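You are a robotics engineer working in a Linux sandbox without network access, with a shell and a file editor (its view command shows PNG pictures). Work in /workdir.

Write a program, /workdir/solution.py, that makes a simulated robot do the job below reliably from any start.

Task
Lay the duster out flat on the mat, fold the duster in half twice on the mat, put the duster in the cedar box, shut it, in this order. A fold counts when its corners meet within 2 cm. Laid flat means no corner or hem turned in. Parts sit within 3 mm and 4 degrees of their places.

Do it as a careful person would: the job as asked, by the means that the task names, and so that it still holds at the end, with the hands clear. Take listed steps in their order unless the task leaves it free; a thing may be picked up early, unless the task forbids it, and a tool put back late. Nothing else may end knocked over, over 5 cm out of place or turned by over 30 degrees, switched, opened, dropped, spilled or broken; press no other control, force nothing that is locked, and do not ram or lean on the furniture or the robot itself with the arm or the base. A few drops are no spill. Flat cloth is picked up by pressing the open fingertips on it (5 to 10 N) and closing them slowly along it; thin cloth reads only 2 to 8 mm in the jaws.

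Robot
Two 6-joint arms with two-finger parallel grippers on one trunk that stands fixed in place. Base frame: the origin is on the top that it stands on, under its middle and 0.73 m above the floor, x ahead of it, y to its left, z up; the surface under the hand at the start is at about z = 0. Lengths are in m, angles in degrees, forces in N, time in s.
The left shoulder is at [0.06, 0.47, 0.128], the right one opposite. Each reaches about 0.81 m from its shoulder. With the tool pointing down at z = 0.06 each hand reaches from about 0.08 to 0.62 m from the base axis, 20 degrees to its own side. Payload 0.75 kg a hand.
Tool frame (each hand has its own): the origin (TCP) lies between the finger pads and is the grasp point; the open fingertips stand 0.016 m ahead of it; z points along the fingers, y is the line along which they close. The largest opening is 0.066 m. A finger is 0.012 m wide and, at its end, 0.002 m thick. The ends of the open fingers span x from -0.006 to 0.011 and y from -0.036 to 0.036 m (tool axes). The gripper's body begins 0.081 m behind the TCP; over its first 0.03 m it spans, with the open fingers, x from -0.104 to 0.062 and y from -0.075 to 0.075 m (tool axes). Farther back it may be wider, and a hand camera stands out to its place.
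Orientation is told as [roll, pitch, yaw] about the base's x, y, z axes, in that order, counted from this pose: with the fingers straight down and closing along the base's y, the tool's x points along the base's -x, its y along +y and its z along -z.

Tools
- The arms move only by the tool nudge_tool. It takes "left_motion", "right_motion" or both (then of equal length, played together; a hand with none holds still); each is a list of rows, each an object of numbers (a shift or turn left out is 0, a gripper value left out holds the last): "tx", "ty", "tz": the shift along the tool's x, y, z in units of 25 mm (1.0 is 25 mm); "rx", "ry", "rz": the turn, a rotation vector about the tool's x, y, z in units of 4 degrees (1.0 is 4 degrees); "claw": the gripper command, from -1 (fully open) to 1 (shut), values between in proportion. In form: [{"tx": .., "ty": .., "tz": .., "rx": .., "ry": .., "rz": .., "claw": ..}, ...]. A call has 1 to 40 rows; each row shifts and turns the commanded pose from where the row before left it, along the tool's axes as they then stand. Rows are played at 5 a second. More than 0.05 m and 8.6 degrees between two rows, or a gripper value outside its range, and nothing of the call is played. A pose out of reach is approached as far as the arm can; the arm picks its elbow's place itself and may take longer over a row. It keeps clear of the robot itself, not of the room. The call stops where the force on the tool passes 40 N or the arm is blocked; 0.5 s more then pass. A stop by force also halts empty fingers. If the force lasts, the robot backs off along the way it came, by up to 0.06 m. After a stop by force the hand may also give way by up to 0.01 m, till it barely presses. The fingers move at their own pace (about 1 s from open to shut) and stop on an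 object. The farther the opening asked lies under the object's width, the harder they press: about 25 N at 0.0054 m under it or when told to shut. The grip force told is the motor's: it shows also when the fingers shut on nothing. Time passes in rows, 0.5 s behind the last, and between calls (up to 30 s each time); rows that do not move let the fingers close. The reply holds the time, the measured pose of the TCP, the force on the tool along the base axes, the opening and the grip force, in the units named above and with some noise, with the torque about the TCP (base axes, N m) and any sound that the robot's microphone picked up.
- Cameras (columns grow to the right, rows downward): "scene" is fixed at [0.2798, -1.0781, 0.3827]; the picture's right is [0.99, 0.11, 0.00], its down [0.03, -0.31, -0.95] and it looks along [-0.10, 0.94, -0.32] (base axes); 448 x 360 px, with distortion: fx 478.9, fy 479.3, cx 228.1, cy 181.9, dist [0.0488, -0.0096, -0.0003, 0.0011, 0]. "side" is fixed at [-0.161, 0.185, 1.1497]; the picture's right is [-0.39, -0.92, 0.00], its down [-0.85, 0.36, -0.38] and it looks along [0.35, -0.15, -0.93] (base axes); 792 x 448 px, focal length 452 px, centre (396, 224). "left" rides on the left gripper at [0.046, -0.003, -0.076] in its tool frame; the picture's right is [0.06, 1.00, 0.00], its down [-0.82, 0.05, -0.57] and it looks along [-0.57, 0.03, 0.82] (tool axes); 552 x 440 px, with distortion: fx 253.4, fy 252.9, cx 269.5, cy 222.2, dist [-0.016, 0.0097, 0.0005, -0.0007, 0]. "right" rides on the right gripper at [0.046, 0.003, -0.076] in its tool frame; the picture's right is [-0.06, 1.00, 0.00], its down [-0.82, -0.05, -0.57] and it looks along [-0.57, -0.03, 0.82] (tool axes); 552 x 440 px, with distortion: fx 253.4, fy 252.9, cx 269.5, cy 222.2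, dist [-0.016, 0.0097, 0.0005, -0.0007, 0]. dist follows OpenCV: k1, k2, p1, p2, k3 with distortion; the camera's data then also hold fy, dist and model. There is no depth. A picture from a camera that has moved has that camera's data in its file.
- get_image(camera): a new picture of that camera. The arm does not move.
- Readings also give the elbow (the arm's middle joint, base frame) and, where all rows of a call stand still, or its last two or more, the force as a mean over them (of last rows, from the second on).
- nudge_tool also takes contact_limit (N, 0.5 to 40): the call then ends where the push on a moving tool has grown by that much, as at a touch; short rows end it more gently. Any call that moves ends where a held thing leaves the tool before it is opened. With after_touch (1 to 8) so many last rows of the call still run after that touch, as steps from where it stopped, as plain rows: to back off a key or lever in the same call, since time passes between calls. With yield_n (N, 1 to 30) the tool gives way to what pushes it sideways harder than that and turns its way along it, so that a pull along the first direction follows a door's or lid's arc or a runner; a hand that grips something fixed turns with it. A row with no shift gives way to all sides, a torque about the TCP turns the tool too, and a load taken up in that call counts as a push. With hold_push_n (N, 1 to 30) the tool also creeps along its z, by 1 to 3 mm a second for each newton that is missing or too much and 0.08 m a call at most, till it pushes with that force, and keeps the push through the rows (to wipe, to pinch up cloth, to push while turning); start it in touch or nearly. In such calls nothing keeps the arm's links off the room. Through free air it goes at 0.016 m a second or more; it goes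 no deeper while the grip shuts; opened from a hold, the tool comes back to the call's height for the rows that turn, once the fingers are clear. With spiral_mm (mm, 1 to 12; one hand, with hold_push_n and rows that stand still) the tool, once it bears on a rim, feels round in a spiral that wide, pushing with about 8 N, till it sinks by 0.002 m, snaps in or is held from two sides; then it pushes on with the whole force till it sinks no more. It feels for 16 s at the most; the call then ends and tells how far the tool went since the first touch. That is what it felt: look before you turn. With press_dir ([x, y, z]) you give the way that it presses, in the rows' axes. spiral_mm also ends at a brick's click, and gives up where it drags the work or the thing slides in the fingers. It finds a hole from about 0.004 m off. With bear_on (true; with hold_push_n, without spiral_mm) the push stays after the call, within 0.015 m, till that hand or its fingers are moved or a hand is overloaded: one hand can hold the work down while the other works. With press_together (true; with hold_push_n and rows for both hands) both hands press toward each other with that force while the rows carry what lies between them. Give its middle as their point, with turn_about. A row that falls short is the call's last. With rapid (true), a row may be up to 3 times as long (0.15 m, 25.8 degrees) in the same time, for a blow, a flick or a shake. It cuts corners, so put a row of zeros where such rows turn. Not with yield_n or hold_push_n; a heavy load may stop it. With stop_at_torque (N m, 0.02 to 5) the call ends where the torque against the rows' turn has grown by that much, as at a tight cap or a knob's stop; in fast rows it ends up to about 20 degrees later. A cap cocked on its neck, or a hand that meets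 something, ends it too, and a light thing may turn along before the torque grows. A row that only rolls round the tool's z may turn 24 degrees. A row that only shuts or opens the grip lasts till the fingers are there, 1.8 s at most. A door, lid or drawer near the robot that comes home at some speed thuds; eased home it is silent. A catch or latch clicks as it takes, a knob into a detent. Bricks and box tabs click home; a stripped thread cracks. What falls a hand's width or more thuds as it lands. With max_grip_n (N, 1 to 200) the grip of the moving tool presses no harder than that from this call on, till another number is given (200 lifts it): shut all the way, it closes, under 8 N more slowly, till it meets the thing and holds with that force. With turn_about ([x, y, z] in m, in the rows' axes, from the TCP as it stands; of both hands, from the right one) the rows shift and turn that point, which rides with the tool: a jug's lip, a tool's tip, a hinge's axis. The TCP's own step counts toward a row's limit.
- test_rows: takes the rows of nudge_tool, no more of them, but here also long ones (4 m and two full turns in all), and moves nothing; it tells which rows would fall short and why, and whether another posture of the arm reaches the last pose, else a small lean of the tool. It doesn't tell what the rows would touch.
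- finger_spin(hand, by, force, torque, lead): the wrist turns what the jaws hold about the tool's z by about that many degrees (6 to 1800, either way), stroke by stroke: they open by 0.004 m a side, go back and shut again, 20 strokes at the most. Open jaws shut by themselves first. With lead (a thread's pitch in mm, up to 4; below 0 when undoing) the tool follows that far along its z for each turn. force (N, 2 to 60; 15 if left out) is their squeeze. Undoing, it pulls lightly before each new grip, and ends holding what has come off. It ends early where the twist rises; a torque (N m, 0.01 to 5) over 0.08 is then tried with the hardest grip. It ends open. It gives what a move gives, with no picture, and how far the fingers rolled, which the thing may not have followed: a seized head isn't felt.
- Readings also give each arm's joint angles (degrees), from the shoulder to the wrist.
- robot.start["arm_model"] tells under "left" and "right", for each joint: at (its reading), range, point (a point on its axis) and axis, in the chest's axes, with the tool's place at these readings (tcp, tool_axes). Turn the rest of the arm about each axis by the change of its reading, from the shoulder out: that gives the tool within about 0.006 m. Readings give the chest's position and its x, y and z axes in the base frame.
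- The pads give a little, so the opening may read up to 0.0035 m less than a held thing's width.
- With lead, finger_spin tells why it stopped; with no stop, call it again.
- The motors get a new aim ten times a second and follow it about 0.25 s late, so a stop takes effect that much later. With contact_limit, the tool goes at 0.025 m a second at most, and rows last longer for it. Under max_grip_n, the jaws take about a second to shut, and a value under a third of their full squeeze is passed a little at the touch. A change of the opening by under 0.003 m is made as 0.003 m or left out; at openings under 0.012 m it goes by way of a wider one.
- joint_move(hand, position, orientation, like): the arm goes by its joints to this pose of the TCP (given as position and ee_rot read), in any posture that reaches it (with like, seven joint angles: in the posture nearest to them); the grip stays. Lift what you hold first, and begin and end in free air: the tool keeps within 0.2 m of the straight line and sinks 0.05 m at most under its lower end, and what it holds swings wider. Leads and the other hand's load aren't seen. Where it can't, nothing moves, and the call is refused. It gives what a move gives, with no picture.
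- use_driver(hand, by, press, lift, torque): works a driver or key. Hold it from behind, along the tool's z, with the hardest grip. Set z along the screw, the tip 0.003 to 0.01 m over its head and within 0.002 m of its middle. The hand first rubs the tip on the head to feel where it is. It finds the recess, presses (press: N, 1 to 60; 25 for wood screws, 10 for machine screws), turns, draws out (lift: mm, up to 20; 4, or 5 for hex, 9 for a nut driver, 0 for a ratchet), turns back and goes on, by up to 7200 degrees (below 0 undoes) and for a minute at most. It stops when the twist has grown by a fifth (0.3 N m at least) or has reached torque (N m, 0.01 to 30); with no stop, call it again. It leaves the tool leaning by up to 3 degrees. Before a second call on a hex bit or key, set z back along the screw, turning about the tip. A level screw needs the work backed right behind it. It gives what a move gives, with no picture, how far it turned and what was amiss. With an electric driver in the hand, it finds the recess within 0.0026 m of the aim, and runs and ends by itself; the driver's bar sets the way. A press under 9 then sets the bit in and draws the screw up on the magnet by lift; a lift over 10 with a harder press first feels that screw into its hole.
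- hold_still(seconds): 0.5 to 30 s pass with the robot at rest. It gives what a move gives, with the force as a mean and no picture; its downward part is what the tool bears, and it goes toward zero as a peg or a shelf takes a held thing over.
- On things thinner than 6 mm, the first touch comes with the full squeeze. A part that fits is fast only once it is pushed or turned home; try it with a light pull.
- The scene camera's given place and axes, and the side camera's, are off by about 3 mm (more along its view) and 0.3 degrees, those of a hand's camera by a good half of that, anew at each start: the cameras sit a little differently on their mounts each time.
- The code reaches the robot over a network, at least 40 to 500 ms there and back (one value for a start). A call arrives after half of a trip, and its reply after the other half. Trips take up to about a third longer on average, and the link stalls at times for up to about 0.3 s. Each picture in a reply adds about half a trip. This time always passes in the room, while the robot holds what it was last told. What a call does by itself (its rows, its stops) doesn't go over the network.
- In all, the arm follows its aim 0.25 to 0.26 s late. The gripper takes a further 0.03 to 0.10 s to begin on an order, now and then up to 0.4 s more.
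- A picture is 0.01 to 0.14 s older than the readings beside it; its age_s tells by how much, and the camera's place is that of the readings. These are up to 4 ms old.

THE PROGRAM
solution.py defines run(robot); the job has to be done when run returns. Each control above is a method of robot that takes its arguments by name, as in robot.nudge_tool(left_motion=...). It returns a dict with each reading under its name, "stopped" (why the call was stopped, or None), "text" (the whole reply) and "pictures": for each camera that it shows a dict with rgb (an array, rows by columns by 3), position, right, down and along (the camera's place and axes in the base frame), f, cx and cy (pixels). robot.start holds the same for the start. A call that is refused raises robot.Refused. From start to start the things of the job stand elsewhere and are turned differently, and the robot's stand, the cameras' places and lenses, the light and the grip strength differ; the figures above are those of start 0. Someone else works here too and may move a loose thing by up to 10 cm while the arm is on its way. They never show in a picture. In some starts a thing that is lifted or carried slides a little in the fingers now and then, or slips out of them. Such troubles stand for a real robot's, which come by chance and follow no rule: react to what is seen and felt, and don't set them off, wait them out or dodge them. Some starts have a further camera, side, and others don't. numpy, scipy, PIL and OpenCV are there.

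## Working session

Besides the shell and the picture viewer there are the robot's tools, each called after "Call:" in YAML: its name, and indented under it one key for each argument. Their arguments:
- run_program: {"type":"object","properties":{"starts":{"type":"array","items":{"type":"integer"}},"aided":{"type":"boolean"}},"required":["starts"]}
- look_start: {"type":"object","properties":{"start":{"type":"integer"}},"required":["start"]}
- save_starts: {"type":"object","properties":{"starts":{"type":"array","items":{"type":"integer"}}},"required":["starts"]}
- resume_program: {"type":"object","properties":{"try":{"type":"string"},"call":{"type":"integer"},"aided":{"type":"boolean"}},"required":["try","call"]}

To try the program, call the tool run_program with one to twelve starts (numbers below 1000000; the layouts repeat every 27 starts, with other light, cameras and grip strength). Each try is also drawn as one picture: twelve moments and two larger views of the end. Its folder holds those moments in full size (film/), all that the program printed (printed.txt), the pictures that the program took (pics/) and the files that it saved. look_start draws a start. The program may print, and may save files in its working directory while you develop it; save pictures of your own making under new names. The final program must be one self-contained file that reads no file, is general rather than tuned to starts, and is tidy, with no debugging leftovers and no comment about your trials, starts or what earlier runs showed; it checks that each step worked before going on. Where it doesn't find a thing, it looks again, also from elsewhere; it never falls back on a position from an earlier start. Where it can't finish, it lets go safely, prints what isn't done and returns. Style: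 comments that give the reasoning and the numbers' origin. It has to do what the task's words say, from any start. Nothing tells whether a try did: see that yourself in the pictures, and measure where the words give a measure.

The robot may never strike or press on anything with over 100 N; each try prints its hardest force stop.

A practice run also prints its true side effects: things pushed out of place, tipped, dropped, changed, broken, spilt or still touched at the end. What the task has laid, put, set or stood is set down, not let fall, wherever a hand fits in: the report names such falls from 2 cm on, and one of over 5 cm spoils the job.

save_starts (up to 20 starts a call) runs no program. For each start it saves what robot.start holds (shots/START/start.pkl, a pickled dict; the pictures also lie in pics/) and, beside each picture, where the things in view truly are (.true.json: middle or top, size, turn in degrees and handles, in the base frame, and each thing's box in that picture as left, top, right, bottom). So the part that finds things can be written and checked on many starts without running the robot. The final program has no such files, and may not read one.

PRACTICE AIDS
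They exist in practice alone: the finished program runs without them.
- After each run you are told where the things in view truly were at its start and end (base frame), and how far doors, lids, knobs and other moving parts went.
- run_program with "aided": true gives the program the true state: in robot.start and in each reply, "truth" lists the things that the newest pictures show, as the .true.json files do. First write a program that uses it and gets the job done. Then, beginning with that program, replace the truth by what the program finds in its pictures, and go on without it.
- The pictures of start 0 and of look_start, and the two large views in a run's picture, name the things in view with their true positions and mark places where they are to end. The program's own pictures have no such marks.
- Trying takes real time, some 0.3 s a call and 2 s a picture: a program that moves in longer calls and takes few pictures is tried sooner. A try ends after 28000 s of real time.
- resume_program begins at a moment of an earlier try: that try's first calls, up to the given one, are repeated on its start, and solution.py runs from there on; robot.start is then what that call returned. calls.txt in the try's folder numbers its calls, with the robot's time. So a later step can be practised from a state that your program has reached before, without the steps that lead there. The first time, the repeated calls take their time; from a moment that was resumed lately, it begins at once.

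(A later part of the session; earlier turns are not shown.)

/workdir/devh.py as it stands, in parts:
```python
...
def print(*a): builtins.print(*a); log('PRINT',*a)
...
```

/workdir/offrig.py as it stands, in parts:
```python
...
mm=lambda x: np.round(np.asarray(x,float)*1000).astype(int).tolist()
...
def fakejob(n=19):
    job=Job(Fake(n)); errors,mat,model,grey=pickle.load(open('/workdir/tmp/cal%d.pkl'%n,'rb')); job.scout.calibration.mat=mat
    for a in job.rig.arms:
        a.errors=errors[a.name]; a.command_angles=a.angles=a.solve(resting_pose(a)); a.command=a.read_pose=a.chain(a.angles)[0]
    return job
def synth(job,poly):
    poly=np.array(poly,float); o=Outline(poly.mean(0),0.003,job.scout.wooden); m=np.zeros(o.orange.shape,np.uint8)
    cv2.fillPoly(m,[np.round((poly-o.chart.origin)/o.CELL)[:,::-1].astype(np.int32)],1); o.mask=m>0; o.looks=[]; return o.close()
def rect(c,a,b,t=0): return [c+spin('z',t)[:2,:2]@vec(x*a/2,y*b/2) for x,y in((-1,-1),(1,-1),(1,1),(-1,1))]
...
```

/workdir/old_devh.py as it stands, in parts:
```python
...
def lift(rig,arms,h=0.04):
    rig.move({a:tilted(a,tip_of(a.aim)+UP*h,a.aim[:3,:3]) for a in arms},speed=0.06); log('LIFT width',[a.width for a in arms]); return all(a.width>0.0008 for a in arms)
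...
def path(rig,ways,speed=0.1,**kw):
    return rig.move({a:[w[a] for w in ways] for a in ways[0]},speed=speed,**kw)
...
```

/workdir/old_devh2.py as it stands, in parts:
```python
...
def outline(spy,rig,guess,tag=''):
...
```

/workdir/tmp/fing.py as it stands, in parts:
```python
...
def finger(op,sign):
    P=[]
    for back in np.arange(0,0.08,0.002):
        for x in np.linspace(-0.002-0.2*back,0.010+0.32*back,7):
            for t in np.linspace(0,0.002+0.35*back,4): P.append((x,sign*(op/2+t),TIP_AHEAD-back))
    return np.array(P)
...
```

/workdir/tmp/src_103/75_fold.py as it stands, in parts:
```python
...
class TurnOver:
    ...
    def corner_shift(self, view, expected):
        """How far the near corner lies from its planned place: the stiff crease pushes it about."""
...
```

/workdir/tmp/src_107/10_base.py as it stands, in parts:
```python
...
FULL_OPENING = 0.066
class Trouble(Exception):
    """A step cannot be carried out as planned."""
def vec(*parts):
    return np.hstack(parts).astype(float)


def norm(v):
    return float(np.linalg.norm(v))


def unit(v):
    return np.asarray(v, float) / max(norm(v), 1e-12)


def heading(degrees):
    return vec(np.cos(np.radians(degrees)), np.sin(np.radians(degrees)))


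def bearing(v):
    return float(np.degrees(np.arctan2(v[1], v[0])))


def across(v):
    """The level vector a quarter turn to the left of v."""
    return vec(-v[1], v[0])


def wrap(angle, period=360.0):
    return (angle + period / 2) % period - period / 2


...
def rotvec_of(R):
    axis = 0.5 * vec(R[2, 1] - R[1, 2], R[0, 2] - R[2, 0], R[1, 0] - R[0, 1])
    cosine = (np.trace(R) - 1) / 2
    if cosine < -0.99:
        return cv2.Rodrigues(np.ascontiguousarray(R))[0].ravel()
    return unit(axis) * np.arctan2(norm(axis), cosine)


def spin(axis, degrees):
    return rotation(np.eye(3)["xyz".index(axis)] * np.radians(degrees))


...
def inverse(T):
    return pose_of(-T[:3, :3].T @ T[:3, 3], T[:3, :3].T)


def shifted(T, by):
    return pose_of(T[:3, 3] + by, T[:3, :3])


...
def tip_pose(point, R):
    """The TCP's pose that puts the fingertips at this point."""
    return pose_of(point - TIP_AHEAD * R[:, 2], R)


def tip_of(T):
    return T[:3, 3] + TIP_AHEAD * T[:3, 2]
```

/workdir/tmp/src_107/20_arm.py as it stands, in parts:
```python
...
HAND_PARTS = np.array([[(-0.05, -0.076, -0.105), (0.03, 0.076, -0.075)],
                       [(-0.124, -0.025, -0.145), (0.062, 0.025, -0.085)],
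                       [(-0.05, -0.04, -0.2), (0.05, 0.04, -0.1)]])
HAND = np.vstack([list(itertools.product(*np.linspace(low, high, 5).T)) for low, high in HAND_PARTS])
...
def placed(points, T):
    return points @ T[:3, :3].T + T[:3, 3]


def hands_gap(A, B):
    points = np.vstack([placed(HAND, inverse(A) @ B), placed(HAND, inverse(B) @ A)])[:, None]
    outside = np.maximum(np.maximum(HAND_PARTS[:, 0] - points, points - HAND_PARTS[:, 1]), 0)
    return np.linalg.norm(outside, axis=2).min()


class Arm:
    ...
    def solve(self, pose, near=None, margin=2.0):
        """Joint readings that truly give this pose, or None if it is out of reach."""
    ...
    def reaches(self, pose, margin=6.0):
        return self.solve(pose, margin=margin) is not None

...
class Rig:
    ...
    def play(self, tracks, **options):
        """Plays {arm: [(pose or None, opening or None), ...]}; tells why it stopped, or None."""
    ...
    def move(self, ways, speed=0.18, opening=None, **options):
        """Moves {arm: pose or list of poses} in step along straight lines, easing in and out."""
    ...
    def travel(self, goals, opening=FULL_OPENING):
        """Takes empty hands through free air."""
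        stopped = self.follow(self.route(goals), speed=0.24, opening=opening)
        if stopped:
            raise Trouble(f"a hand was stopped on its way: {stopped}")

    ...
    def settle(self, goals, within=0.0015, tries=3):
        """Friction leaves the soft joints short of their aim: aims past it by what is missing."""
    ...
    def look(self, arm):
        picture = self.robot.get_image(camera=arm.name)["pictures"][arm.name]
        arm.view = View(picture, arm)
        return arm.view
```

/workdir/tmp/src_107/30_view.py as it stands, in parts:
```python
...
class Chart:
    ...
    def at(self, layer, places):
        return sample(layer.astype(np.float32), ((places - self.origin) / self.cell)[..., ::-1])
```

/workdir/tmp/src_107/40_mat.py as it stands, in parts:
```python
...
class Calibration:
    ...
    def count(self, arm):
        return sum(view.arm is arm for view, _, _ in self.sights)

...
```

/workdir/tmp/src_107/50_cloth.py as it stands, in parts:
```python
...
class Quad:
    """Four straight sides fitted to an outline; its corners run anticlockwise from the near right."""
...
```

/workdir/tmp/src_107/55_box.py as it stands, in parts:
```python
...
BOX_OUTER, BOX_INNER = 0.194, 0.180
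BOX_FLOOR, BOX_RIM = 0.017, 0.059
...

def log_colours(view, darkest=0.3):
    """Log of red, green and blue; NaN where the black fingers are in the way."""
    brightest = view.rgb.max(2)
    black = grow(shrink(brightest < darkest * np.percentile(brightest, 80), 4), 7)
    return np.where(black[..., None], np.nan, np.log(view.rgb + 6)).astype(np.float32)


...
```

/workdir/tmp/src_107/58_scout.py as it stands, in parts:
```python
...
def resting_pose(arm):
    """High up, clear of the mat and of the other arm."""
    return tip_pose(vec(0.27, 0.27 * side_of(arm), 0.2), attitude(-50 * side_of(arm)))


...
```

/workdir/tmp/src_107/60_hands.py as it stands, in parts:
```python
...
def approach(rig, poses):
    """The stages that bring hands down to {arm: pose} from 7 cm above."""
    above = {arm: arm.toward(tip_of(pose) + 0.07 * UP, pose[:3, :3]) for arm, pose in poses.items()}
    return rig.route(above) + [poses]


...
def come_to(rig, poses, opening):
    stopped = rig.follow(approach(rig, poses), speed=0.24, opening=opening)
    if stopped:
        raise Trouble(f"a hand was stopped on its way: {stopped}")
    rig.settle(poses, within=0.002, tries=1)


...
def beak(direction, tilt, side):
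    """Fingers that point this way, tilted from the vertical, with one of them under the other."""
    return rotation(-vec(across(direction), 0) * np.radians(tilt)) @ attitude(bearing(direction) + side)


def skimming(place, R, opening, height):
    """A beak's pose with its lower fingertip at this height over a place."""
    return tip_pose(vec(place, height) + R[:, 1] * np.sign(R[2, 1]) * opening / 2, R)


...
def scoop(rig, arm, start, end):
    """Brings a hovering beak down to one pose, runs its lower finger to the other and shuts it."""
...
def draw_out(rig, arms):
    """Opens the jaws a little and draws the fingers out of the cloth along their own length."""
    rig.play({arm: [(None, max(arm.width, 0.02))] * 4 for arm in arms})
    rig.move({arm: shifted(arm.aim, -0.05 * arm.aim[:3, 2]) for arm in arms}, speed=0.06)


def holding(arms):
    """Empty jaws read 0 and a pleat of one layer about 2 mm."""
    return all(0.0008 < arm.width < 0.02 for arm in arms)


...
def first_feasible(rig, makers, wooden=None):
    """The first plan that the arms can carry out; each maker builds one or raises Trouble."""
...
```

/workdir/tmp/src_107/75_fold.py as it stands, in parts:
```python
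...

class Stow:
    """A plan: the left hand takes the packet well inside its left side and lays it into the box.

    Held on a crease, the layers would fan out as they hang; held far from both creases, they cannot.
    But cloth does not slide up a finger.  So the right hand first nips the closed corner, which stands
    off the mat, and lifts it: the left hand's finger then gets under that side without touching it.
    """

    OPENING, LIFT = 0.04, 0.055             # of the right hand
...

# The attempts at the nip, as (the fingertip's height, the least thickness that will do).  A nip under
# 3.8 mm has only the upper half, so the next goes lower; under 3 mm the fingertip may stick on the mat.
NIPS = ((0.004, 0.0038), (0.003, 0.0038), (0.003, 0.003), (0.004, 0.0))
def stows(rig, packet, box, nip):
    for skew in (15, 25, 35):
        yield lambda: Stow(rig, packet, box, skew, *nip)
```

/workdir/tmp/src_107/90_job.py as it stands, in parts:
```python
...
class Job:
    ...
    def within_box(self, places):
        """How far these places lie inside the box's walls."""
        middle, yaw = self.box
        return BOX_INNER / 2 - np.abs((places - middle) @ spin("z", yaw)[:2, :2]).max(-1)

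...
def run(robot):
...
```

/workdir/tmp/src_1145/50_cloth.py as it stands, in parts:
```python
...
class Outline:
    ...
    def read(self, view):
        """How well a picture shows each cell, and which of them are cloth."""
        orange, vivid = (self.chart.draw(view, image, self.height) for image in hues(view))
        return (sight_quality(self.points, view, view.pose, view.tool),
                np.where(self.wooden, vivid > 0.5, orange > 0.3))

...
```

```bash
cd /workdir && python3 - <<'EOF'
import re
def sub(f,a,b):
    s=open(f).read(); assert s.count(a)==1,(f,a,s.count(a)); open(f,'w').write(s.replace(a,b))
sub('src/20_arm.py','''def hands_gap(A, B):
    points = np.vstack([placed(HAND, inverse(A) @ B), placed(HAND, inverse(B) @ A)])[:, None]
    outside = np.maximum(np.maximum(HAND_PARTS[:, 0] - points, points - HAND_PARTS[:, 1]), 0)
    return np.linalg.norm(outside, axis=2).min()
''','''def hand_gap(pose, points):
    """How far these points stay from a hand in this pose."""
    points = placed(points, inverse(pose))[:, None]
    outside = np.maximum(np.maximum(HAND_PARTS[:, 0] - points, points - HAND_PARTS[:, 1]), 0)
    return np.linalg.norm(outside, axis=2).min()


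def hands_gap(A, B):
    return min(hand_gap(A, placed(HAND, B)), hand_gap(B, placed(HAND, A)))
''')
sub('src/55_box.py','''def log_colours(view''','''def within_box(box, places):
    """How far these places lie inside the walls of a box, which is given as (middle, yaw)."""
    return BOX_INNER / 2 - np.abs((places - box[0]) @ spin("z", box[1])[:2, :2]).max(-1)


def rim_of(box):
    """Points along the outer edge of a box's rim."""
    side = [vec(1, share, 0) * BOX_OUTER / 2 for share in np.linspace(-1, 1, 21)]
    return np.vstack([side @ spin("z", box[1] + turn).T for turn in (0, 90, 180, 270)]) + vec(box[0], BOX_RIM)


def log_colours(view''')
s=open('src/75_fold.py').read()
a=s.index('class Stow:'); b=s.index('# The attempts at the nip')
new='''class Bite:
    """A plan: the left hand takes the packet well inside its lifted side and lays it into the box.

    Held on a crease, the layers would fan out as they hang; held far from both creases, they cannot.
    """

    # The lower fingertip on its way under the packet, as (distance outside it, height).
    # Above 6 mm it may pass between the packet's halves, and below 2 mm it digs into the mat.
    RUN = ((0.028, 0.012), (0.025, 0.0075), (0.017, 0.0045), (0.004, 0.004), (-0.01, 0.004), (-0.024, 0.0045))
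    HOVER = 0.036       # a height at which the hand's body passes over the box
    # The fingertips' way down, as (distance past the box's middle, height).  The packet hangs 0.09 m
    # below them: its low end brushes over the rim, and so trails when it lands.
    WAY_IN = ((-0.12, 0.19), (-0.12, 0.16), (-0.08, 0.135), (-0.045, 0.105), (-0.015, 0.072), (0.005, 0.047),
              (0.02, 0.035))

    def __init__(self, arm, edge, aside, swing, box):
        """The hand enters at 'edge', and comes in askew by 'swing' to keep its body off the box."""
        outward = heading(bearing(aside) + swing)
        self.arm, self.swing, R = arm, swing, beak(-outward, 45, 90)
        self.above = skimming(edge + 0.036 * outward, R, FULL_OPENING, self.HOVER)
        self.run = [skimming(edge + way * outward, R, FULL_OPENING, height) for way, height in self.RUN]
        self.box_gap = min(hand_gap(pose, rim_of(box)) for pose in self.run)
        inward, held = heading(bearing(aside) + wrap(box[1] - bearing(aside), 90)), tip_of(self.run[-1])[:2]
        # The hold lies that far from the middle of the side.
        middle = box[0] + (0.005 + self.RUN[-1][0] * np.sin(np.radians(swing))) * across(inward)
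        way_in = [tip_pose(vec(middle + way * inward, height), spin("z", swing) @ beak(-inward, 35, 90))
                  for way, height in self.WAY_IN]
        self.way = [tip_pose(vec(held - 0.005 * aside, 0.06), R), tip_pose(vec(held - 0.03 * aside, 0.13), R),
                    tip_pose(vec((held + tip_of(way_in[0])[:2]) / 2, 0.185), R)] + way_in

    def take(self, rig):
        arm = self.arm
        if self.swing:
            rig.move({arm: self.above}, speed=0.06)
            rig.settle({arm: self.above}, within=0.002, tries=1)
        # Each step puts right what friction made the last one miss.  Friction reads up to 7 N.
        if not any(rig.move({arm: shifted(arm.aim, pose[:3, 3] - arm.pose[:3, 3])}, speed=0.04) or arm.force[2] > 13
                   for pose in self.run):
            for _ in range(3):
                if not rig.play({arm: [(None, now) for now in vec(np.linspace(arm.width, 0, 8)[1:], 0, 0)]}):
                    break
        # All four layers read 3 mm or more, and the upper half alone 2.4 mm.
        if not 0.0027 < arm.width < 0.012:
            draw_out(rig, [arm])

    def carry(self, rig):
        arm = self.arm
        if rig.move({arm: self.way}, speed=0.1) or not holding([arm]):
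            return False
        pose = arm.aim
        upward = pose[:3, 1] * np.sign(pose[2, 1])
        rig.play({arm: [(shifted(pose, upward * opening / 2), opening) for opening in (0.007, 0.014, 0.02, 0.02)]})
        rig.move({arm: [shifted(arm.aim, -pose[:3, 2] * way) for way in (0.03, 0.1)]}, speed=0.07)
        return True


class Stow:
    """A plan that puts the packet into the box.

    Cloth does not slide up a finger.  So the right hand first nips the closed corner, which stands
    off the mat, and lifts it: the left hand's finger then gets under that side without touching it.
    """

    OPENING, LIFT = 0.04, 0.055             # of the right hand
    # The left one enters at this share of the way from the corner on the mat to the nip; nearer, the side sags too low.
    SHARE = 0.54

    def __init__(self, rig, packet, box, skew, height, least_nip):
        ahead, out = unit(packet.at(1, 0.5) - packet.at(0, 0.5)), unit(packet.at(1, 1) - packet.middle)
        self.aside, self.box, yaw = across(ahead), box, bearing(ahead)
        reach = packet.outline.rim @ out
        corner = packet.outline.rim[reach > reach.max() - 0.015].mean(0)
        corner = corner + out * (reach.max() - corner @ out)
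        R, self.least_nip = beak(heading(yaw + 180 - skew), 45, -90), least_nip
        self.before = {rig.right: skimming(corner + 0.012 * out, R, self.OPENING, 0.012)}
        self.nip = [skimming(corner + way * out, R, self.OPENING, height) for way in (0.012, -0.018)]
        # As it lifts, the right hand swings its wrist out of the left one's way, and draws the packet 1 cm along.
        self.lift = tip_pose(vec(corner - 0.024 * out, self.LIFT), beak(heading(yaw + 165 - skew), 68, -90))
        self.foot, self.outward = packet.at(0, 1) + 0.01 * out, self.aside - ahead
        self.edge = self.foot + self.SHARE * (tip_of(self.lift)[:2] - self.foot)
        self.lookout = {rig.left: shifted(Bite(rig.left, self.edge, self.aside, 0, box).above, vec(-0.012 * ahead, 0))}
        self.bite = self.bite_at(rig, self.edge)

    def bite_at(self, rig, edge):
        """The straightest way in that leaves 1 cm between the hand and the box."""
        for swing in (0, 6, 12, 18, 24, 30):
            bite = Bite(rig.left, edge, self.aside, swing, self.box)
            if bite.box_gap > 0.01:
                return bite
        raise Trouble("the box stands in the hand's way")

    def bite_stages(self, rig):
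        left, right = rig.arms
        return ([{left: self.bite.above}, {left: self.bite.run[-1]}, {right: shifted(self.lift, -0.05 * self.lift[:3, 2])}]
                + [{left: pose} for pose in self.bite.way])

    def stages(self, rig):
        return approach(rig, self.before) + [{rig.right: self.lift}] + approach(rig, self.lookout) + self.bite_stages(rig)

    def take(self, rig):
        left, right = rig.arms
        come_to(rig, self.before, self.OPENING)
        # The pads give 1 mm under a squeeze of 30 N.
        if (scoop(rig, right, *self.nip) and right.width + right.squeeze / 30000 > self.least_nip
                and not rig.move({right: self.lift}, speed=0.06) and holding([right])):
            rig.settle({right: self.lift}, tries=1)
            come_to(rig, self.lookout, FULL_OPENING)
            shift = corner_shift(rig.look(left), self.foot, self.outward)
            if shift is not None:
                self.bite = self.bite_at(rig, self.edge + (1 - self.SHARE) * shift)
                self.bite.take(rig)
        draw_out(rig, [right])
        return holding([left])

    def carry(self, rig):
        """True if the packet stayed in the hand until it lay in the box."""
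        rig.travel({rig.right: resting_pose(rig.right)})
        return self.bite.carry(rig)


'''
open('src/75_fold.py','w').write(s[:a]+new+s[b:])
sub('src/60_hands.py','''    """Empty jaws read 0 and a pleat of one layer about 2 mm."""
    return all(0.0008 < arm.width < 0.02 for arm in arms)''','''    """Empty jaws read 0, a pleat of one layer about 2 mm and a whole bunch up to 13 mm."""
    return all(0.0008 < arm.width < 0.016 for arm in arms)''')
EOF
cat > tmp/bt.py <<'EOF'
import sys; sys.path.insert(0,'/workdir')
from offrig import *
for n in (77,94,87):
  job=fakejob(n); rig=job.rig
  box=(vec(0.2896,0.2031),0.0)
  for e in ((0.147,-0.05),(0.165,-0.04),(0.175,-0.035),(0.183,-0.032),(0.198,-0.017),(0.2,0.0)):
    out=[]
    for sw in (0,6,12,18,24,30):
        b=Bite(rig.left,vec(e),vec(0,1),sw,box)
        out.append('%d:%d/%d%s'%(sw,b.box_gap*1000,hand_gap(b.above,rim_of(box))*1000,'' if all(rig.left.reaches(p,1.0) for p in b.run+b.way+[b.above]) else 'X'))
    print(n,e,out)
  for x,y,t in itertools.product((0.15,0.17,0.185),(-0.12,-0.1,-0.08),(-8,0,8)):
    q=Quad(synth(job,rect(vec(x,y),0.137,0.137,t)))
    p=first_feasible(rig,stows(rig,q,box,NIPS[0]))
    if p is None: print(x,y,t,'NONE'); continue
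    g=min(hands_gap(T,p.lift) for T in p.bite.run+[p.bite.above,p.lookout[rig.left]])
    print('  ',x,y,t,'edge',mm(p.edge),'swing',p.bite.swing,'gap',mm(p.bite.box_gap),'look',mm(hand_gap(p.lookout[rig.left],rim_of(box))),'hands',mm(g),end=';' if t<8 else '\n')
EOF
cat off.py | head -20; python3 tmp/bt.py
```

```text
# offline access to the library
import build, pickle, glob, sys, time, warnings, json
exec(build.lib(),globals())
np.set_printoptions(precision=4,suppress=True,linewidth=180)
class FakeRobot:
    def __init__(s,start): s.start=start
77 (0.147, -0.05) ['0:14/25', '6:15/24', '12:27/31', '18:40/43X', '24:34/55X', '30:30/54X']
77 (0.165, -0.04) ['0:6/18', '6:3/15', '12:7/14', '18:21/24X', '24:28/37X', '30:25/51X']
77 (0.175, -0.035) ['0:2/15', '6:0/12', '12:0/11', '18:10/15X', '24:23/27X', '30:23/41X']
77 (0.183, -0.032) ['0:0/13', '6:0/11', '12:0/10', '18:1/11X', '24:14/20X', '30:23/33X']
77 (0.198, -0.017) ['0:0/11', '6:0/11', '12:0/10', '18:0/11X', '24:0/11X', '30:6/20X']
77 (0.2, 0.0) ['0:0/11', '6:0/11', '12:0/11', '18:0/10X', '24:0/11X', '30:0/18X']
   0.15 -0.12 -8 edge [158, -58] swing 0 gap 25 look 34 hands 18;   0.15 -0.12 0 edge [149, -58] swing 0 gap 22 look 32 hands 17;   0.15 -0.12 8 edge [140, -58] swing 0 gap 29 look 45 hands 18
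   0.15 -0.1 -8 edge [158, -38] swing 24 gap 22 look 20 hands 49;   0.15 -0.1 0 edge [149, -38] swing 12 gap 23 look 18 hands 39;   0.15 -0.1 8 edge [140, -38] swing 0 gap 23 look 37 hands 18
   0.15 -0.08 -8 edge [158, -18] swing 24 gap 16 look 11 hands 49;   0.15 -0.08 0 edge [149, -18] swing 12 gap 18 look 13 hands 39;   0.15 -0.08 8 edge [140, -18] swing 0 gap 20 look 35 hands 18
   0.17 -0.12 -8 edge [178, -58] swing 0 gap 22 look 32 hands 18;   0.17 -0.12 0 edge [169, -58] swing 0 gap 22 look 31 hands 17;   0.17 -0.12 8 edge [160, -58] swing 0 gap 17 look 32 hands 18
   0.17 -0.1 -8 edge [178, -38] swing 30 gap 16 look 18 hands 52;   0.17 -0.1 0 edge [169, -38] swing 18 gap 17 look 17 hands 47;   0.17 -0.1 8 edge [160, -38] swing 6 gap 17 look 20 hands 28
0.17 -0.08 -8 NONE
   0.17 -0.08 0 edge [169, -18] swing 18 gap 11 look 11 hands 47;   0.17 -0.08 8 edge [160, -18] swing 6 gap 12 look 18 hands 28
   0.185 -0.12 -8 edge [193, -58] swing 0 gap 20 look 30 hands 18;   0.185 -0.12 0 edge [184, -58] swing 0 gap 22 look 31 hands 17;   0.185 -0.12 8 edge [175, -58] swing 0 gap 17 look 29 hands 18
0.185 -0.1 -8 NONE
   0.185 -0.1 0 edge [184, -38] swing 24 gap 16 look 17 hands 49;   0.185 -0.1 8 edge [175, -38] swing 12 gap 17 look 15 hands 40
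0.185 -0.08 -8 NONE
0.185 -0.08 0 NONE
0.185 -0.08 8 NONE
94 (0.147, -0.05) ['0:14/25', '6:15/24', '12:27/31', '18:40/43X', '24:34/55X', '30:30/54X']
94 (0.165, -0.04) ['0:6/18', '6:3/15', '12:7/14', '18:21/24X', '24:28/37X', '30:25/51X']
94 (0.175, -0.035) ['0:2/15', '6:0/12', '12:0/11', '18:10/15X', '24:23/27X', '30:23/41X']
94 (0.183, -0.032) ['0:0/13', '6:0/11', '12:0/10', '18:1/11X', '24:14/20X', '30:23/33X']
94 (0.198, -0.017) ['0:0/11', '6:0/11', '12:0/10', '18:0/11X', '24:0/11X', '30:6/20X']
94 (0.2, 0.0) ['0:0/11', '6:0/11', '12:0/11', '18:0/10X', '24:0/11X', '30:0/18X']
   0.15 -0.12 -8 edge [158, -58] swing 0 gap 25 look 34 hands 18;   0.15 -0.12 0 edge [149, -58] swing 0 gap 22 look 32 hands 17;   0.15 -0.12 8 edge [140, -58] swing 0 gap 29 look 45 hands 18
   0.15 -0.1 -8 edge [158, -38] swing 24 gap 22 look 20 hands 49;   0.15 -0.1 0 edge [149, -38] swing 12 gap 23 look 18 hands 39;   0.15 -0.1 8 edge [140, -38] swing 0 gap 23 look 37 hands 18
   0.15 -0.08 -8 edge [158, -18] swing 24 gap 16 look 11 hands 49;   0.15 -0.08 0 edge [149, -18] swing 12 gap 18 look 13 hands 39;   0.15 -0.08 8 edge [140, -18] swing 0 gap 20 look 35 hands 18
   0.17 -0.12 -8 edge [178, -58] swing 0 gap 22 look 32 hands 18;   0.17 -0.12 0 edge [169, -58] swing 0 gap 22 look 31 hands 17;   0.17 -0.12 8 edge [160, -58] swing 0 gap 17 look 32 hands 18
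   0.17 -0.1 -8 edge [178, -38] swing 30 gap 16 look 18 hands 52;   0.17 -0.1 0 edge [169, -38] swing 18 gap 17 look 17 hands 47;   0.17 -0.1 8 edge [160, -38] swing 6 gap 17 look 20 hands 28
0.17 -0.08 -8 NONE
   0.17 -0.08 0 edge [169, -18] swing 18 gap 11 look 11 hands 47;   0.17 -0.08 8 edge [160, -18] swing 6 gap 12 look 18 hands 28
   0.185 -0.12 -8 edge [193, -58] swing 0 gap 20 look 30 hands 18;   0.185 -0.12 0 edge [184, -58] swing 0 gap 22 look 31 hands 17;   0.185 -0.12 8 edge [175, -58] swing 0 gap 17 look 29 hands 18
0.185 -0.1 -8 NONE
   0.185 -0.1 0 edge [184, -38] swing 24 gap 16 look 17 hands 49;   0.185 -0.1 8 edge [175, -38] swing 12 gap 17 look 15 hands 40
0.185 -0.08 -8 NONE
0.185 -0.08 0 NONE
0.185 -0.08 8 NONE
87 (0.147, -0.05) ['0:14/25', '6:15/24', '12:27/31', '18:40/43X', '24:34/55X', '30:30/54X']
87 (0.165, -0.04) ['0:6/18', '6:3/15', '12:7/14', '18:21/24X', '24:28/37X', '30:25/51X']
87 (0.175, -0.035) ['0:2/15', '6:0/12', '12:0/11', '18:10/15X', '24:23/27X', '30:23/41X']
87 (0.183, -0.032) ['0:0/13', '6:0/11', '12:0/10', '18:1/11X', '24:14/20X', '30:23/33X']
87 (0.198, -0.017) ['0:0/11', '6:0/11', '12:0/10', '18:0/11', '24:0/11X', '30:6/20X']
87 (0.2, 0.0) ['0:0/11', '6:0/11', '12:0/11', '18:0/10', '24:0/11X', '30:0/18X']
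   0.15 -0.12 -8 edge [158, -58] swing 0 gap 25 look 34 hands 18;   0.15 -0.12 0 edge [149, -58] swing 0 gap 22 look 32 hands 17;   0.15 -0.12 8 edge [140, -58] swing 0 gap 29 look 45 hands 18
   0.15 -0.1 -8 edge [158, -38] swing 24 gap 22 look 20 hands 49;   0.15 -0.1 0 edge [149, -38] swing 12 gap 23 look 18 hands 39;   0.15 -0.1 8 edge [140, -38] swing 0 gap 23 look 37 hands 18
   0.15 -0.08 -8 edge [158, -18] swing 24 gap 16 look 11 hands 49;   0.15 -0.08 0 edge [149, -18] swing 12 gap 18 look 13 hands 39;   0.15 -0.08 8 edge [140, -18] swing 0 gap 20 look 35 hands 18
   0.17 -0.12 -8 edge [178, -58] swing 0 gap 22 look 32 hands 18;   0.17 -0.12 0 edge [169, -58] swing 0 gap 22 look 31 hands 17;   0.17 -0.12 8 edge [160, -58] swing 0 gap 17 look 32 hands 18
   0.17 -0.1 -8 edge [178, -38] swing 30 gap 16 look 18 hands 52;   0.17 -0.1 0 edge [169, -38] swing 18 gap 17 look 17 hands 47;   0.17 -0.1 8 edge [160, -38] swing 6 gap 17 look 20 hands 28
0.17 -0.08 -8 NONE
   0.17 -0.08 0 edge [169, -18] swing 18 gap 11 look 11 hands 47;   0.17 -0.08 8 edge [160, -18] swing 6 gap 12 look 18 hands 28
   0.185 -0.12 -8 edge [193, -58] swing 0 gap 20 look 30 hands 18;   0.185 -0.12 0 edge [184, -58] swing 0 gap 22 look 31 hands 17;   0.185 -0.12 8 edge [175, -58] swing 0 gap 17 look 29 hands 18
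0.185 -0.1 -8 NONE
   0.185 -0.1 0 edge [184, -38] swing 24 gap 16 look 17 hands 49;   0.185 -0.1 8 edge [175, -38] swing 12 gap 17 look 15 hands 40
0.185 -0.08 -8 NONE
0.185 -0.08 0 NONE
   0.185 -0.08 8 edge [175, -18] swing 18 gap 21 look 11 hands 48
```

```bash
cd /workdir && cat > tmp/bt2.py <<'EOF'
import sys; sys.path.insert(0,'/workdir')
from offrig import *
for n in (77,87):
  job=fakejob(n); rig=job.rig; a=rig.left
  box=(vec(0.2896,0.2031),0.0)
  print(np.degrees(a.limits).round().tolist())
  for sw in (0,12,24,30):
    b=Bite(a,vec(0.183,-0.032),vec(0,1),sw,box)
    print(n,sw)
    for i,p in enumerate([b.above,b.run[-1]]+b.way):
        s=a.solve(p,margin=-20)
        print('    ',i,mm(tip_of(p)),None if s is None else np.degrees(s).round().tolist(),a.reaches(p,1.0))
EOF
python3 tmp/bt2.py
```

```text
[[-175.0, 175.0], [-104.0, 70.0], [2.0, 178.0], [-175.0, 175.0], [-105.0, 126.0], [-175.0, 175.0]]
77 0
     0 [183, -19, 59] [71.0, 14.0, 116.0, 64.0, 15.0, 12.0] True
     1 [183, -79, 28] [74.0, 26.0, 104.0, 61.0, 13.0, 17.0] True
     2 [183, -84, 60] [74.0, 23.0, 101.0, 43.0, 16.0, 35.0] True
     3 [183, -109, 130] [75.0, 21.0, 90.0, 22.0, 27.0, 58.0] True
     4 [234, 2, 185] [62.0, 2.0, 105.0, 32.0, 36.0, 42.0] True
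     5 [285, 83, 190] [51.0, -2.0, 104.0, 25.0, 53.0, 40.0] True
     6 [285, 83, 160] [51.0, -0.0, 108.0, 28.0, 48.0, 36.0] True
     7 [285, 123, 135] [46.0, -4.0, 117.0, 32.0, 45.0, 27.0] True
     8 [285, 158, 105] [41.0, -5.0, 125.0, 38.0, 43.0, 16.0] True
     9 [285, 188, 72] [36.0, -4.0, 132.0, 44.0, 40.0, 4.0] True
     10 [285, 208, 47] [33.0, -3.0, 136.0, 50.0, 38.0, -6.0] True
     11 [285, 223, 35] [30.0, -2.0, 139.0, 53.0, 38.0, -12.0] True
77 12
     0 [180, -20, 59] [76.0, 13.0, 118.0, 20.0, 4.0, 68.0] True
     1 [193, -78, 28] [77.0, 25.0, 105.0, 14.0, 5.0, 74.0] True
     2 [193, -83, 60] [77.0, 23.0, 102.0, 5.0, 10.0, 84.0] True
     3 [193, -108, 130] [78.0, 20.0, 90.0, -1.0, 24.0, 90.0] True
     4 [241, 2, 185] [66.0, 1.0, 106.0, 16.0, 29.0, 66.0] True
     5 [290, 83, 190] [54.0, -4.0, 106.0, 17.0, 46.0, 57.0] True
     6 [290, 83, 160] [54.0, -2.0, 110.0, 19.0, 41.0, 54.0] True
     7 [290, 123, 135] [49.0, -6.0, 120.0, 25.0, 38.0, 44.0] True
     8 [290, 158, 105] [44.0, -8.0, 128.0, 33.0, 34.0, 32.0] True
     9 [290, 188, 72] [39.0, -7.0, 135.0, 42.0, 31.0, 17.0] True
     10 [290, 208, 47] [36.0, -5.0, 140.0, 51.0, 29.0, 5.0] True
     11 [290, 223, 35] [33.0, -5.0, 142.0, 56.0, 29.0, -3.0] True
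77 24
     0 [178, -20, 59] [82.0, 13.0, 117.0, -67.0, 12.0, 167.0] True
     1 [202, -75, 28] [80.0, 26.0, 104.0, -62.0, 11.0, 160.0] True
     2 [202, -80, 60] [80.0, 23.0, 102.0, -43.0, 14.0, 141.0] True
     3 [202, -105, 130] [81.0, 21.0, 90.0, -25.0, 27.0, 122.0] True
     4 [248, 4, 185] [70.0, 1.0, 107.0, -7.0, 27.0, 99.0] True
     5 [294, 83, 190] [57.0, -5.0, 107.0, 6.0, 43.0, 78.0] True
     6 [294, 83, 160] [57.0, -3.0, 111.0, 7.0, 37.0, 77.0] True
     7 [294, 123, 135] [53.0, -7.0, 121.0, 12.0, 32.0, 68.0] True
     8 [294, 158, 105] [48.0, -9.0, 130.0, 21.0, 27.0, 56.0] True
     9 [294, 188, 72] [44.0, -9.0, 137.0, 33.0, 23.0, 39.0] True
     10 [294, 208, 47] [40.0, -7.0, 142.0, 47.0, 20.0, 22.0] True
     11 [294, 223, 35] [37.0, -7.0, 144.0, 56.0, 19.0, 10.0] True
77 30
     0 [177, -21, 59] [85.0, 14.0, 116.0, -70.0, 18.0, 175.0] False
     1 [207, -73, 28] [81.0, 26.0, 103.0, -67.0, 16.0, 170.0] True
     2 [207, -78, 60] [81.0, 23.0, 101.0, -52.0, 19.0, 155.0] True
     3 [207, -103, 130] [82.0, 21.0, 89.0, -33.0, 30.0, 134.0] True
     4 [252, 5, 185] [72.0, 1.0, 106.0, -19.0, 29.0, 115.0] True
     5 [297, 83, 190] [59.0, -5.0, 107.0, -1.0, 42.0, 89.0] True
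     6 [297, 83, 160] [59.0, -3.0, 111.0, -1.0, 36.0, 89.0] True
     7 [297, 123, 135] [55.0, -7.0, 121.0, 4.0, 31.0, 82.0] True
     8 [297, 158, 105] [51.0, -9.0, 130.0, 11.0, 25.0, 71.0] True
     9 [297, 188, 72] [46.0, -9.0, 138.0, 24.0, 19.0, 55.0] True
     10 [297, 208, 47] [43.0, -8.0, 142.0, 40.0, 15.0, 36.0] True
     11 [297, 223, 35] [40.0, -7.0, 145.0, 52.0, 15.0, 21.0] True
[[-175.0, 175.0], [-104.0, 70.0], [2.0, 178.0], [-175.0, 175.0], [-105.0, 126.0], [-175.0, 175.0]]
87 0
     0 [183, -19, 59] [70.0, 14.0, 116.0, 69.0, 16.0, 9.0] True
     1 [183, -79, 28] [72.0, 26.0, 103.0, 65.0, 14.0, 15.0] True
     2 [183, -84, 60] [73.0, 23.0, 100.0, 48.0, 17.0, 32.0] True
     3 [183, -109, 130] [74.0, 21.0, 89.0, 27.0, 28.0, 55.0] True
     4 [234, 2, 185] [61.0, 3.0, 104.0, 37.0, 37.0, 39.0] True
     5 [285, 83, 190] [49.0, -1.0, 103.0, 30.0, 53.0, 37.0] True
     6 [285, 83, 160] [49.0, 1.0, 107.0, 32.0, 48.0, 33.0] True
     7 [285, 123, 135] [45.0, -3.0, 116.0, 37.0, 45.0, 24.0] True
     8 [285, 158, 105] [40.0, -4.0, 124.0, 43.0, 43.0, 13.0] True
     9 [285, 188, 72] [35.0, -3.0, 131.0, 49.0, 40.0, 1.0] True
     10 [285, 208, 47] [31.0, -2.0, 135.0, 54.0, 38.0, -9.0] True
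     11 [285, 223, 35] [29.0, -1.0, 138.0, 57.0, 38.0, -15.0] True
87 12
     0 [180, -20, 59] [75.0, 13.0, 117.0, 31.0, 4.0, 59.0] True
     1 [193, -78, 28] [75.0, 26.0, 104.0, 24.0, 5.0, 66.0] True
     2 [193, -83, 60] [76.0, 23.0, 101.0, 12.0, 10.0, 79.0] True
     3 [193, -108, 130] [76.0, 21.0, 90.0, 5.0, 24.0, 86.0] True
     4 [241, 2, 185] [65.0, 2.0, 106.0, 22.0, 29.0, 63.0] True
     5 [290, 83, 190] [52.0, -3.0, 105.0, 22.0, 47.0, 54.0] True
     6 [290, 83, 160] [52.0, -1.0, 109.0, 24.0, 41.0, 51.0] True
     7 [290, 123, 135] [48.0, -5.0, 119.0, 30.0, 38.0, 41.0] True
     8 [290, 158, 105] [43.0, -7.0, 127.0, 38.0, 35.0, 29.0] True
     9 [290, 188, 72] [38.0, -6.0, 134.0, 47.0, 31.0, 15.0] True
     10 [290, 208, 47] [34.0, -4.0, 138.0, 56.0, 29.0, 2.0] True
     11 [290, 223, 35] [32.0, -4.0, 141.0, 60.0, 29.0, -5.0] True
87 24
     0 [178, -20, 59] [81.0, 14.0, 117.0, -61.0, 11.0, 163.0] True
     1 [202, -75, 28] [78.0, 26.0, 104.0, -56.0, 10.0, 156.0] True
     2 [202, -80, 60] [79.0, 23.0, 101.0, -37.0, 14.0, 137.0] True
     3 [202, -105, 130] [79.0, 21.0, 89.0, -19.0, 26.0, 118.0] True
     4 [248, 4, 185] [69.0, 1.0, 106.0, -2.0, 27.0, 95.0] True
     5 [294, 83, 190] [56.0, -4.0, 106.0, 11.0, 43.0, 75.0] True
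     6 [294, 83, 160] [56.0, -2.0, 110.0, 12.0, 37.0, 74.0] True
     7 [294, 123, 135] [52.0, -6.0, 120.0, 18.0, 32.0, 65.0] True
     8 [294, 158, 105] [47.0, -8.0, 129.0, 26.0, 27.0, 53.0] True
     9 [294, 188, 72] [42.0, -8.0, 136.0, 39.0, 23.0, 36.0] True
     10 [294, 208, 47] [39.0, -6.0, 141.0, 52.0, 20.0, 19.0] True
     11 [294, 223, 35] [36.0, -6.0, 143.0, 61.0, 20.0, 8.0] True
87 30
     0 [177, -21, 59] [83.0, 15.0, 115.0, -65.0, 17.0, 172.0] True
     1 [207, -73, 28] [80.0, 27.0, 103.0, -62.0, 15.0, 167.0] True
     2 [207, -78, 60] [80.0, 24.0, 100.0, -47.0, 19.0, 152.0] True
     3 [207, -103, 130] [81.0, 22.0, 88.0, -28.0, 30.0, 131.0] True
     4 [252, 5, 185] [71.0, 2.0, 106.0, -13.0, 28.0, 111.0] True
     5 [297, 83, 190] [58.0, -4.0, 106.0, 4.0, 42.0, 86.0] True
     6 [297, 83, 160] [58.0, -2.0, 110.0, 4.0, 36.0, 86.0] True
     7 [297, 123, 135] [54.0, -6.0, 120.0, 9.0, 31.0, 78.0] True
     8 [297, 158, 105] [49.0, -9.0, 129.0, 17.0, 25.0, 68.0] True
     9 [297, 188, 72] [45.0, -8.0, 137.0, 30.0, 19.0, 51.0] True
     10 [297, 208, 47] [41.0, -7.0, 141.0, 46.0, 15.0, 32.0] True
     11 [297, 223, 35] [38.0, -6.0, 144.0, 57.0, 15.0, 18.0] True
```

```bash
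cd /workdir && python3 - <<'EOF'
s=open('src/75_fold.py').read()
a=s.index('    def __init__(self, arm, edge, aside, swing, box):'); b=s.index('        # Each step puts right what friction made the last one miss.  Friction')
new='''    def __init__(self, arm, edge, aside, tilt, box):
        self.arm, R = arm, beak(-aside, tilt, 90)
        self.above = skimming(edge + 0.036 * aside, R, FULL_OPENING, self.HOVER)
        self.run = [skimming(edge + way * aside, R, FULL_OPENING, height) for way, height in self.RUN]
        self.box_gap = min(hand_gap(pose, rim_of(box)) for pose in self.run)
        inward, held = heading(bearing(aside) + wrap(box[1] - bearing(aside), 90)), tip_of(self.run[-1])[:2]
        middle = box[0] + 0.005 * across(inward)    # the hold lies that far beyond the middle of the side
        way_in = [tip_pose(vec(middle + way * inward, height), beak(-inward, 35, 90)) for way, height in self.WAY_IN]
        self.way = [tip_pose(vec(held - 0.005 * aside, 0.06), R), tip_pose(vec(held - 0.03 * aside, 0.13), R),
                    tip_pose(vec((held + tip_of(way_in[0])[:2]) / 2, 0.185), R)] + way_in

    def take(self, rig):
        arm = self.arm
        if norm(rotvec_of(arm.pose[:3, :3].T @ self.above[:3, :3])) > np.radians(2):
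            rig.move({arm: self.above}, speed=0.06)
            rig.settle({arm: self.above}, within=0.002, tries=1)
'''
s=s[:a]+new+s[b:]
s=s.replace('''        """The straightest way in that leaves 1 cm between the hand and the box."""
        for swing in (0, 6, 12, 18, 24, 30):
            bite = Bite(rig.left, edge, self.aside, swing, self.box)
            if bite.box_gap > 0.01:''','''        """The flattest way in that keeps the hand's body off the box."""
        for tilt in (45, 42, 39, 36, 33, 30):
            bite = Bite(rig.left, edge, self.aside, tilt, self.box)
            if bite.box_gap > 0.005:''').replace('self.edge, self.aside, 0, box)','self.edge, self.aside, 45, box)')
open('src/75_fold.py','w').write(s)
EOF
cat > tmp/bt.py <<'EOF'
import sys; sys.path.insert(0,'/workdir')
from offrig import *
for n in (77,):
  job=fakejob(n); rig=job.rig
  box=(vec(0.2896,0.2031),0.0)
  for e in ((0.147,-0.05),(0.165,-0.04),(0.175,-0.035),(0.183,-0.032),(0.198,-0.017),(0.2,0.0)):
    out=[]
    for sw in (45,42,39,36,33,30):
        b=Bite(rig.left,vec(e),vec(0,1),sw,box)
        out.append('%d:%d/%d%s'%(sw,b.box_gap*1000,hand_gap(b.above,rim_of(box))*1000,'' if all(rig.left.reaches(p,1.0) for p in b.run+b.way+[b.above]) else 'X'))
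    print(n,e,out)
  for x,y,t in itertools.product((0.15,0.17,0.185),(-0.12,-0.1,-0.08),(-8,0,8)):
    q=Quad(synth(job,rect(vec(x,y),0.137,0.137,t)))
    p=first_feasible(rig,stows(rig,q,box,NIPS[0]))
    if p is None:
        print(x,y,t,'NONE')
        for mk in stows(rig,q,box,NIPS[0]):
            try: p=mk(); print('      ',mm([hands_gap(T,p.lift) for T in p.bite.run+[p.bite.above,p.lookout[rig.left]]]), round(np.degrees(np.arccos(-p.bite.above[2,2]))))
            except Trouble as e: print('     ',e)
        continue
    g=min(hands_gap(T,p.lift) for T in p.bite.run+[p.bite.above,p.lookout[rig.left]])
    print('  ',x,y,t,'edge',mm(p.edge),'tilt',round(np.degrees(np.arccos(-p.bite.above[2,2]))),'gap',mm(p.bite.box_gap),'look',mm(hand_gap(p.lookout[rig.left],rim_of(box))),'hands',mm(g),'skew',round(bearing(p.lift[:3,2])-t))
EOF
python3 tmp/bt.py
```

```text
77 (0.147, -0.05) ['45:14/25', '42:20/30', '39:26/35', '36:32/40', '33:38/45', '30:44/50']
77 (0.165, -0.04) ['45:6/18', '42:12/23', '39:18/28', '36:24/33', '33:30/38', '30:35/43']
77 (0.175, -0.035) ['45:2/15', '42:8/20', '39:14/25', '36:20/30', '33:26/35', '30:31/40']
77 (0.183, -0.032) ['45:0/13', '42:6/18', '39:12/23', '36:18/28', '33:23/34', '30:28/39']
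77 (0.198, -0.017) ['45:0/11', '42:0/16', '39:0/20', '36:6/25', '33:11/29', '30:16/34']
77 (0.2, 0.0) ['45:0/11', '42:0/16', '39:0/20', '36:0/25', '33:2/30', '30:6/34']
   0.15 -0.12 -8 edge [158, -58] tilt 45 gap 25 look 34 hands 18 skew 150
   0.15 -0.12 0 edge [149, -58] tilt 45 gap 22 look 32 hands 17 skew 150
   0.15 -0.12 8 edge [140, -58] tilt 45 gap 29 look 45 hands 18 skew 150
   0.15 -0.1 -8 edge [158, -38] tilt 45 gap 8 look 20 hands 18 skew 150
   0.15 -0.1 0 edge [149, -38] tilt 42 gap 11 look 18 hands 14 skew 150
   0.15 -0.1 8 edge [140, -38] tilt 45 gap 23 look 37 hands 18 skew 150
   0.15 -0.08 -8 edge [158, -18] tilt 36 gap 10 look 11 hands 15 skew 140
   0.15 -0.08 0 edge [149, -18] tilt 36 gap 7 look 13 hands 14 skew 140
   0.15 -0.08 8 edge [140, -18] tilt 45 gap 20 look 35 hands 18 skew 150
   0.17 -0.12 -8 edge [178, -58] tilt 45 gap 22 look 32 hands 18 skew 150
   0.17 -0.12 0 edge [169, -58] tilt 45 gap 22 look 31 hands 17 skew 150
   0.17 -0.12 8 edge [160, -58] tilt 45 gap 17 look 32 hands 18 skew 150
   0.17 -0.1 -8 edge [178, -38] tilt 45 gap 5 look 18 hands 18 skew 150
   0.17 -0.1 0 edge [169, -38] tilt 42 gap 11 look 17 hands 14 skew 150
   0.17 -0.1 8 edge [160, -38] tilt 42 gap 7 look 20 hands 15 skew 150
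   0.17 -0.08 -8 edge [178, -18] tilt 36 gap 8 look 11 hands 15 skew 140
   0.17 -0.08 0 edge [169, -18] tilt 36 gap 7 look 11 hands 14 skew 140
   0.17 -0.08 8 edge [160, -18] tilt 33 gap 7 look 18 hands 19 skew 130
   0.185 -0.12 -8 edge [193, -58] tilt 45 gap 20 look 30 hands 18 skew 150
   0.185 -0.12 0 edge [184, -58] tilt 45 gap 22 look 31 hands 17 skew 150
   0.185 -0.12 8 edge [175, -58] tilt 45 gap 17 look 29 hands 18 skew 150
   0.185 -0.1 -8 edge [193, -38] tilt 42 gap 10 look 16 hands 15 skew 150
   0.185 -0.1 0 edge [184, -38] tilt 42 gap 11 look 17 hands 14 skew 150
   0.185 -0.1 8 edge [175, -38] tilt 42 gap 7 look 15 hands 15 skew 150
   0.185 -0.08 -8 edge [193, -18] tilt 36 gap 6 look 11 hands 15 skew 140
   0.185 -0.08 0 edge [184, -18] tilt 36 gap 7 look 11 hands 14 skew 140
   0.185 -0.08 8 edge [175, -18] tilt 33 gap 8 look 11 hands 19 skew 130
```

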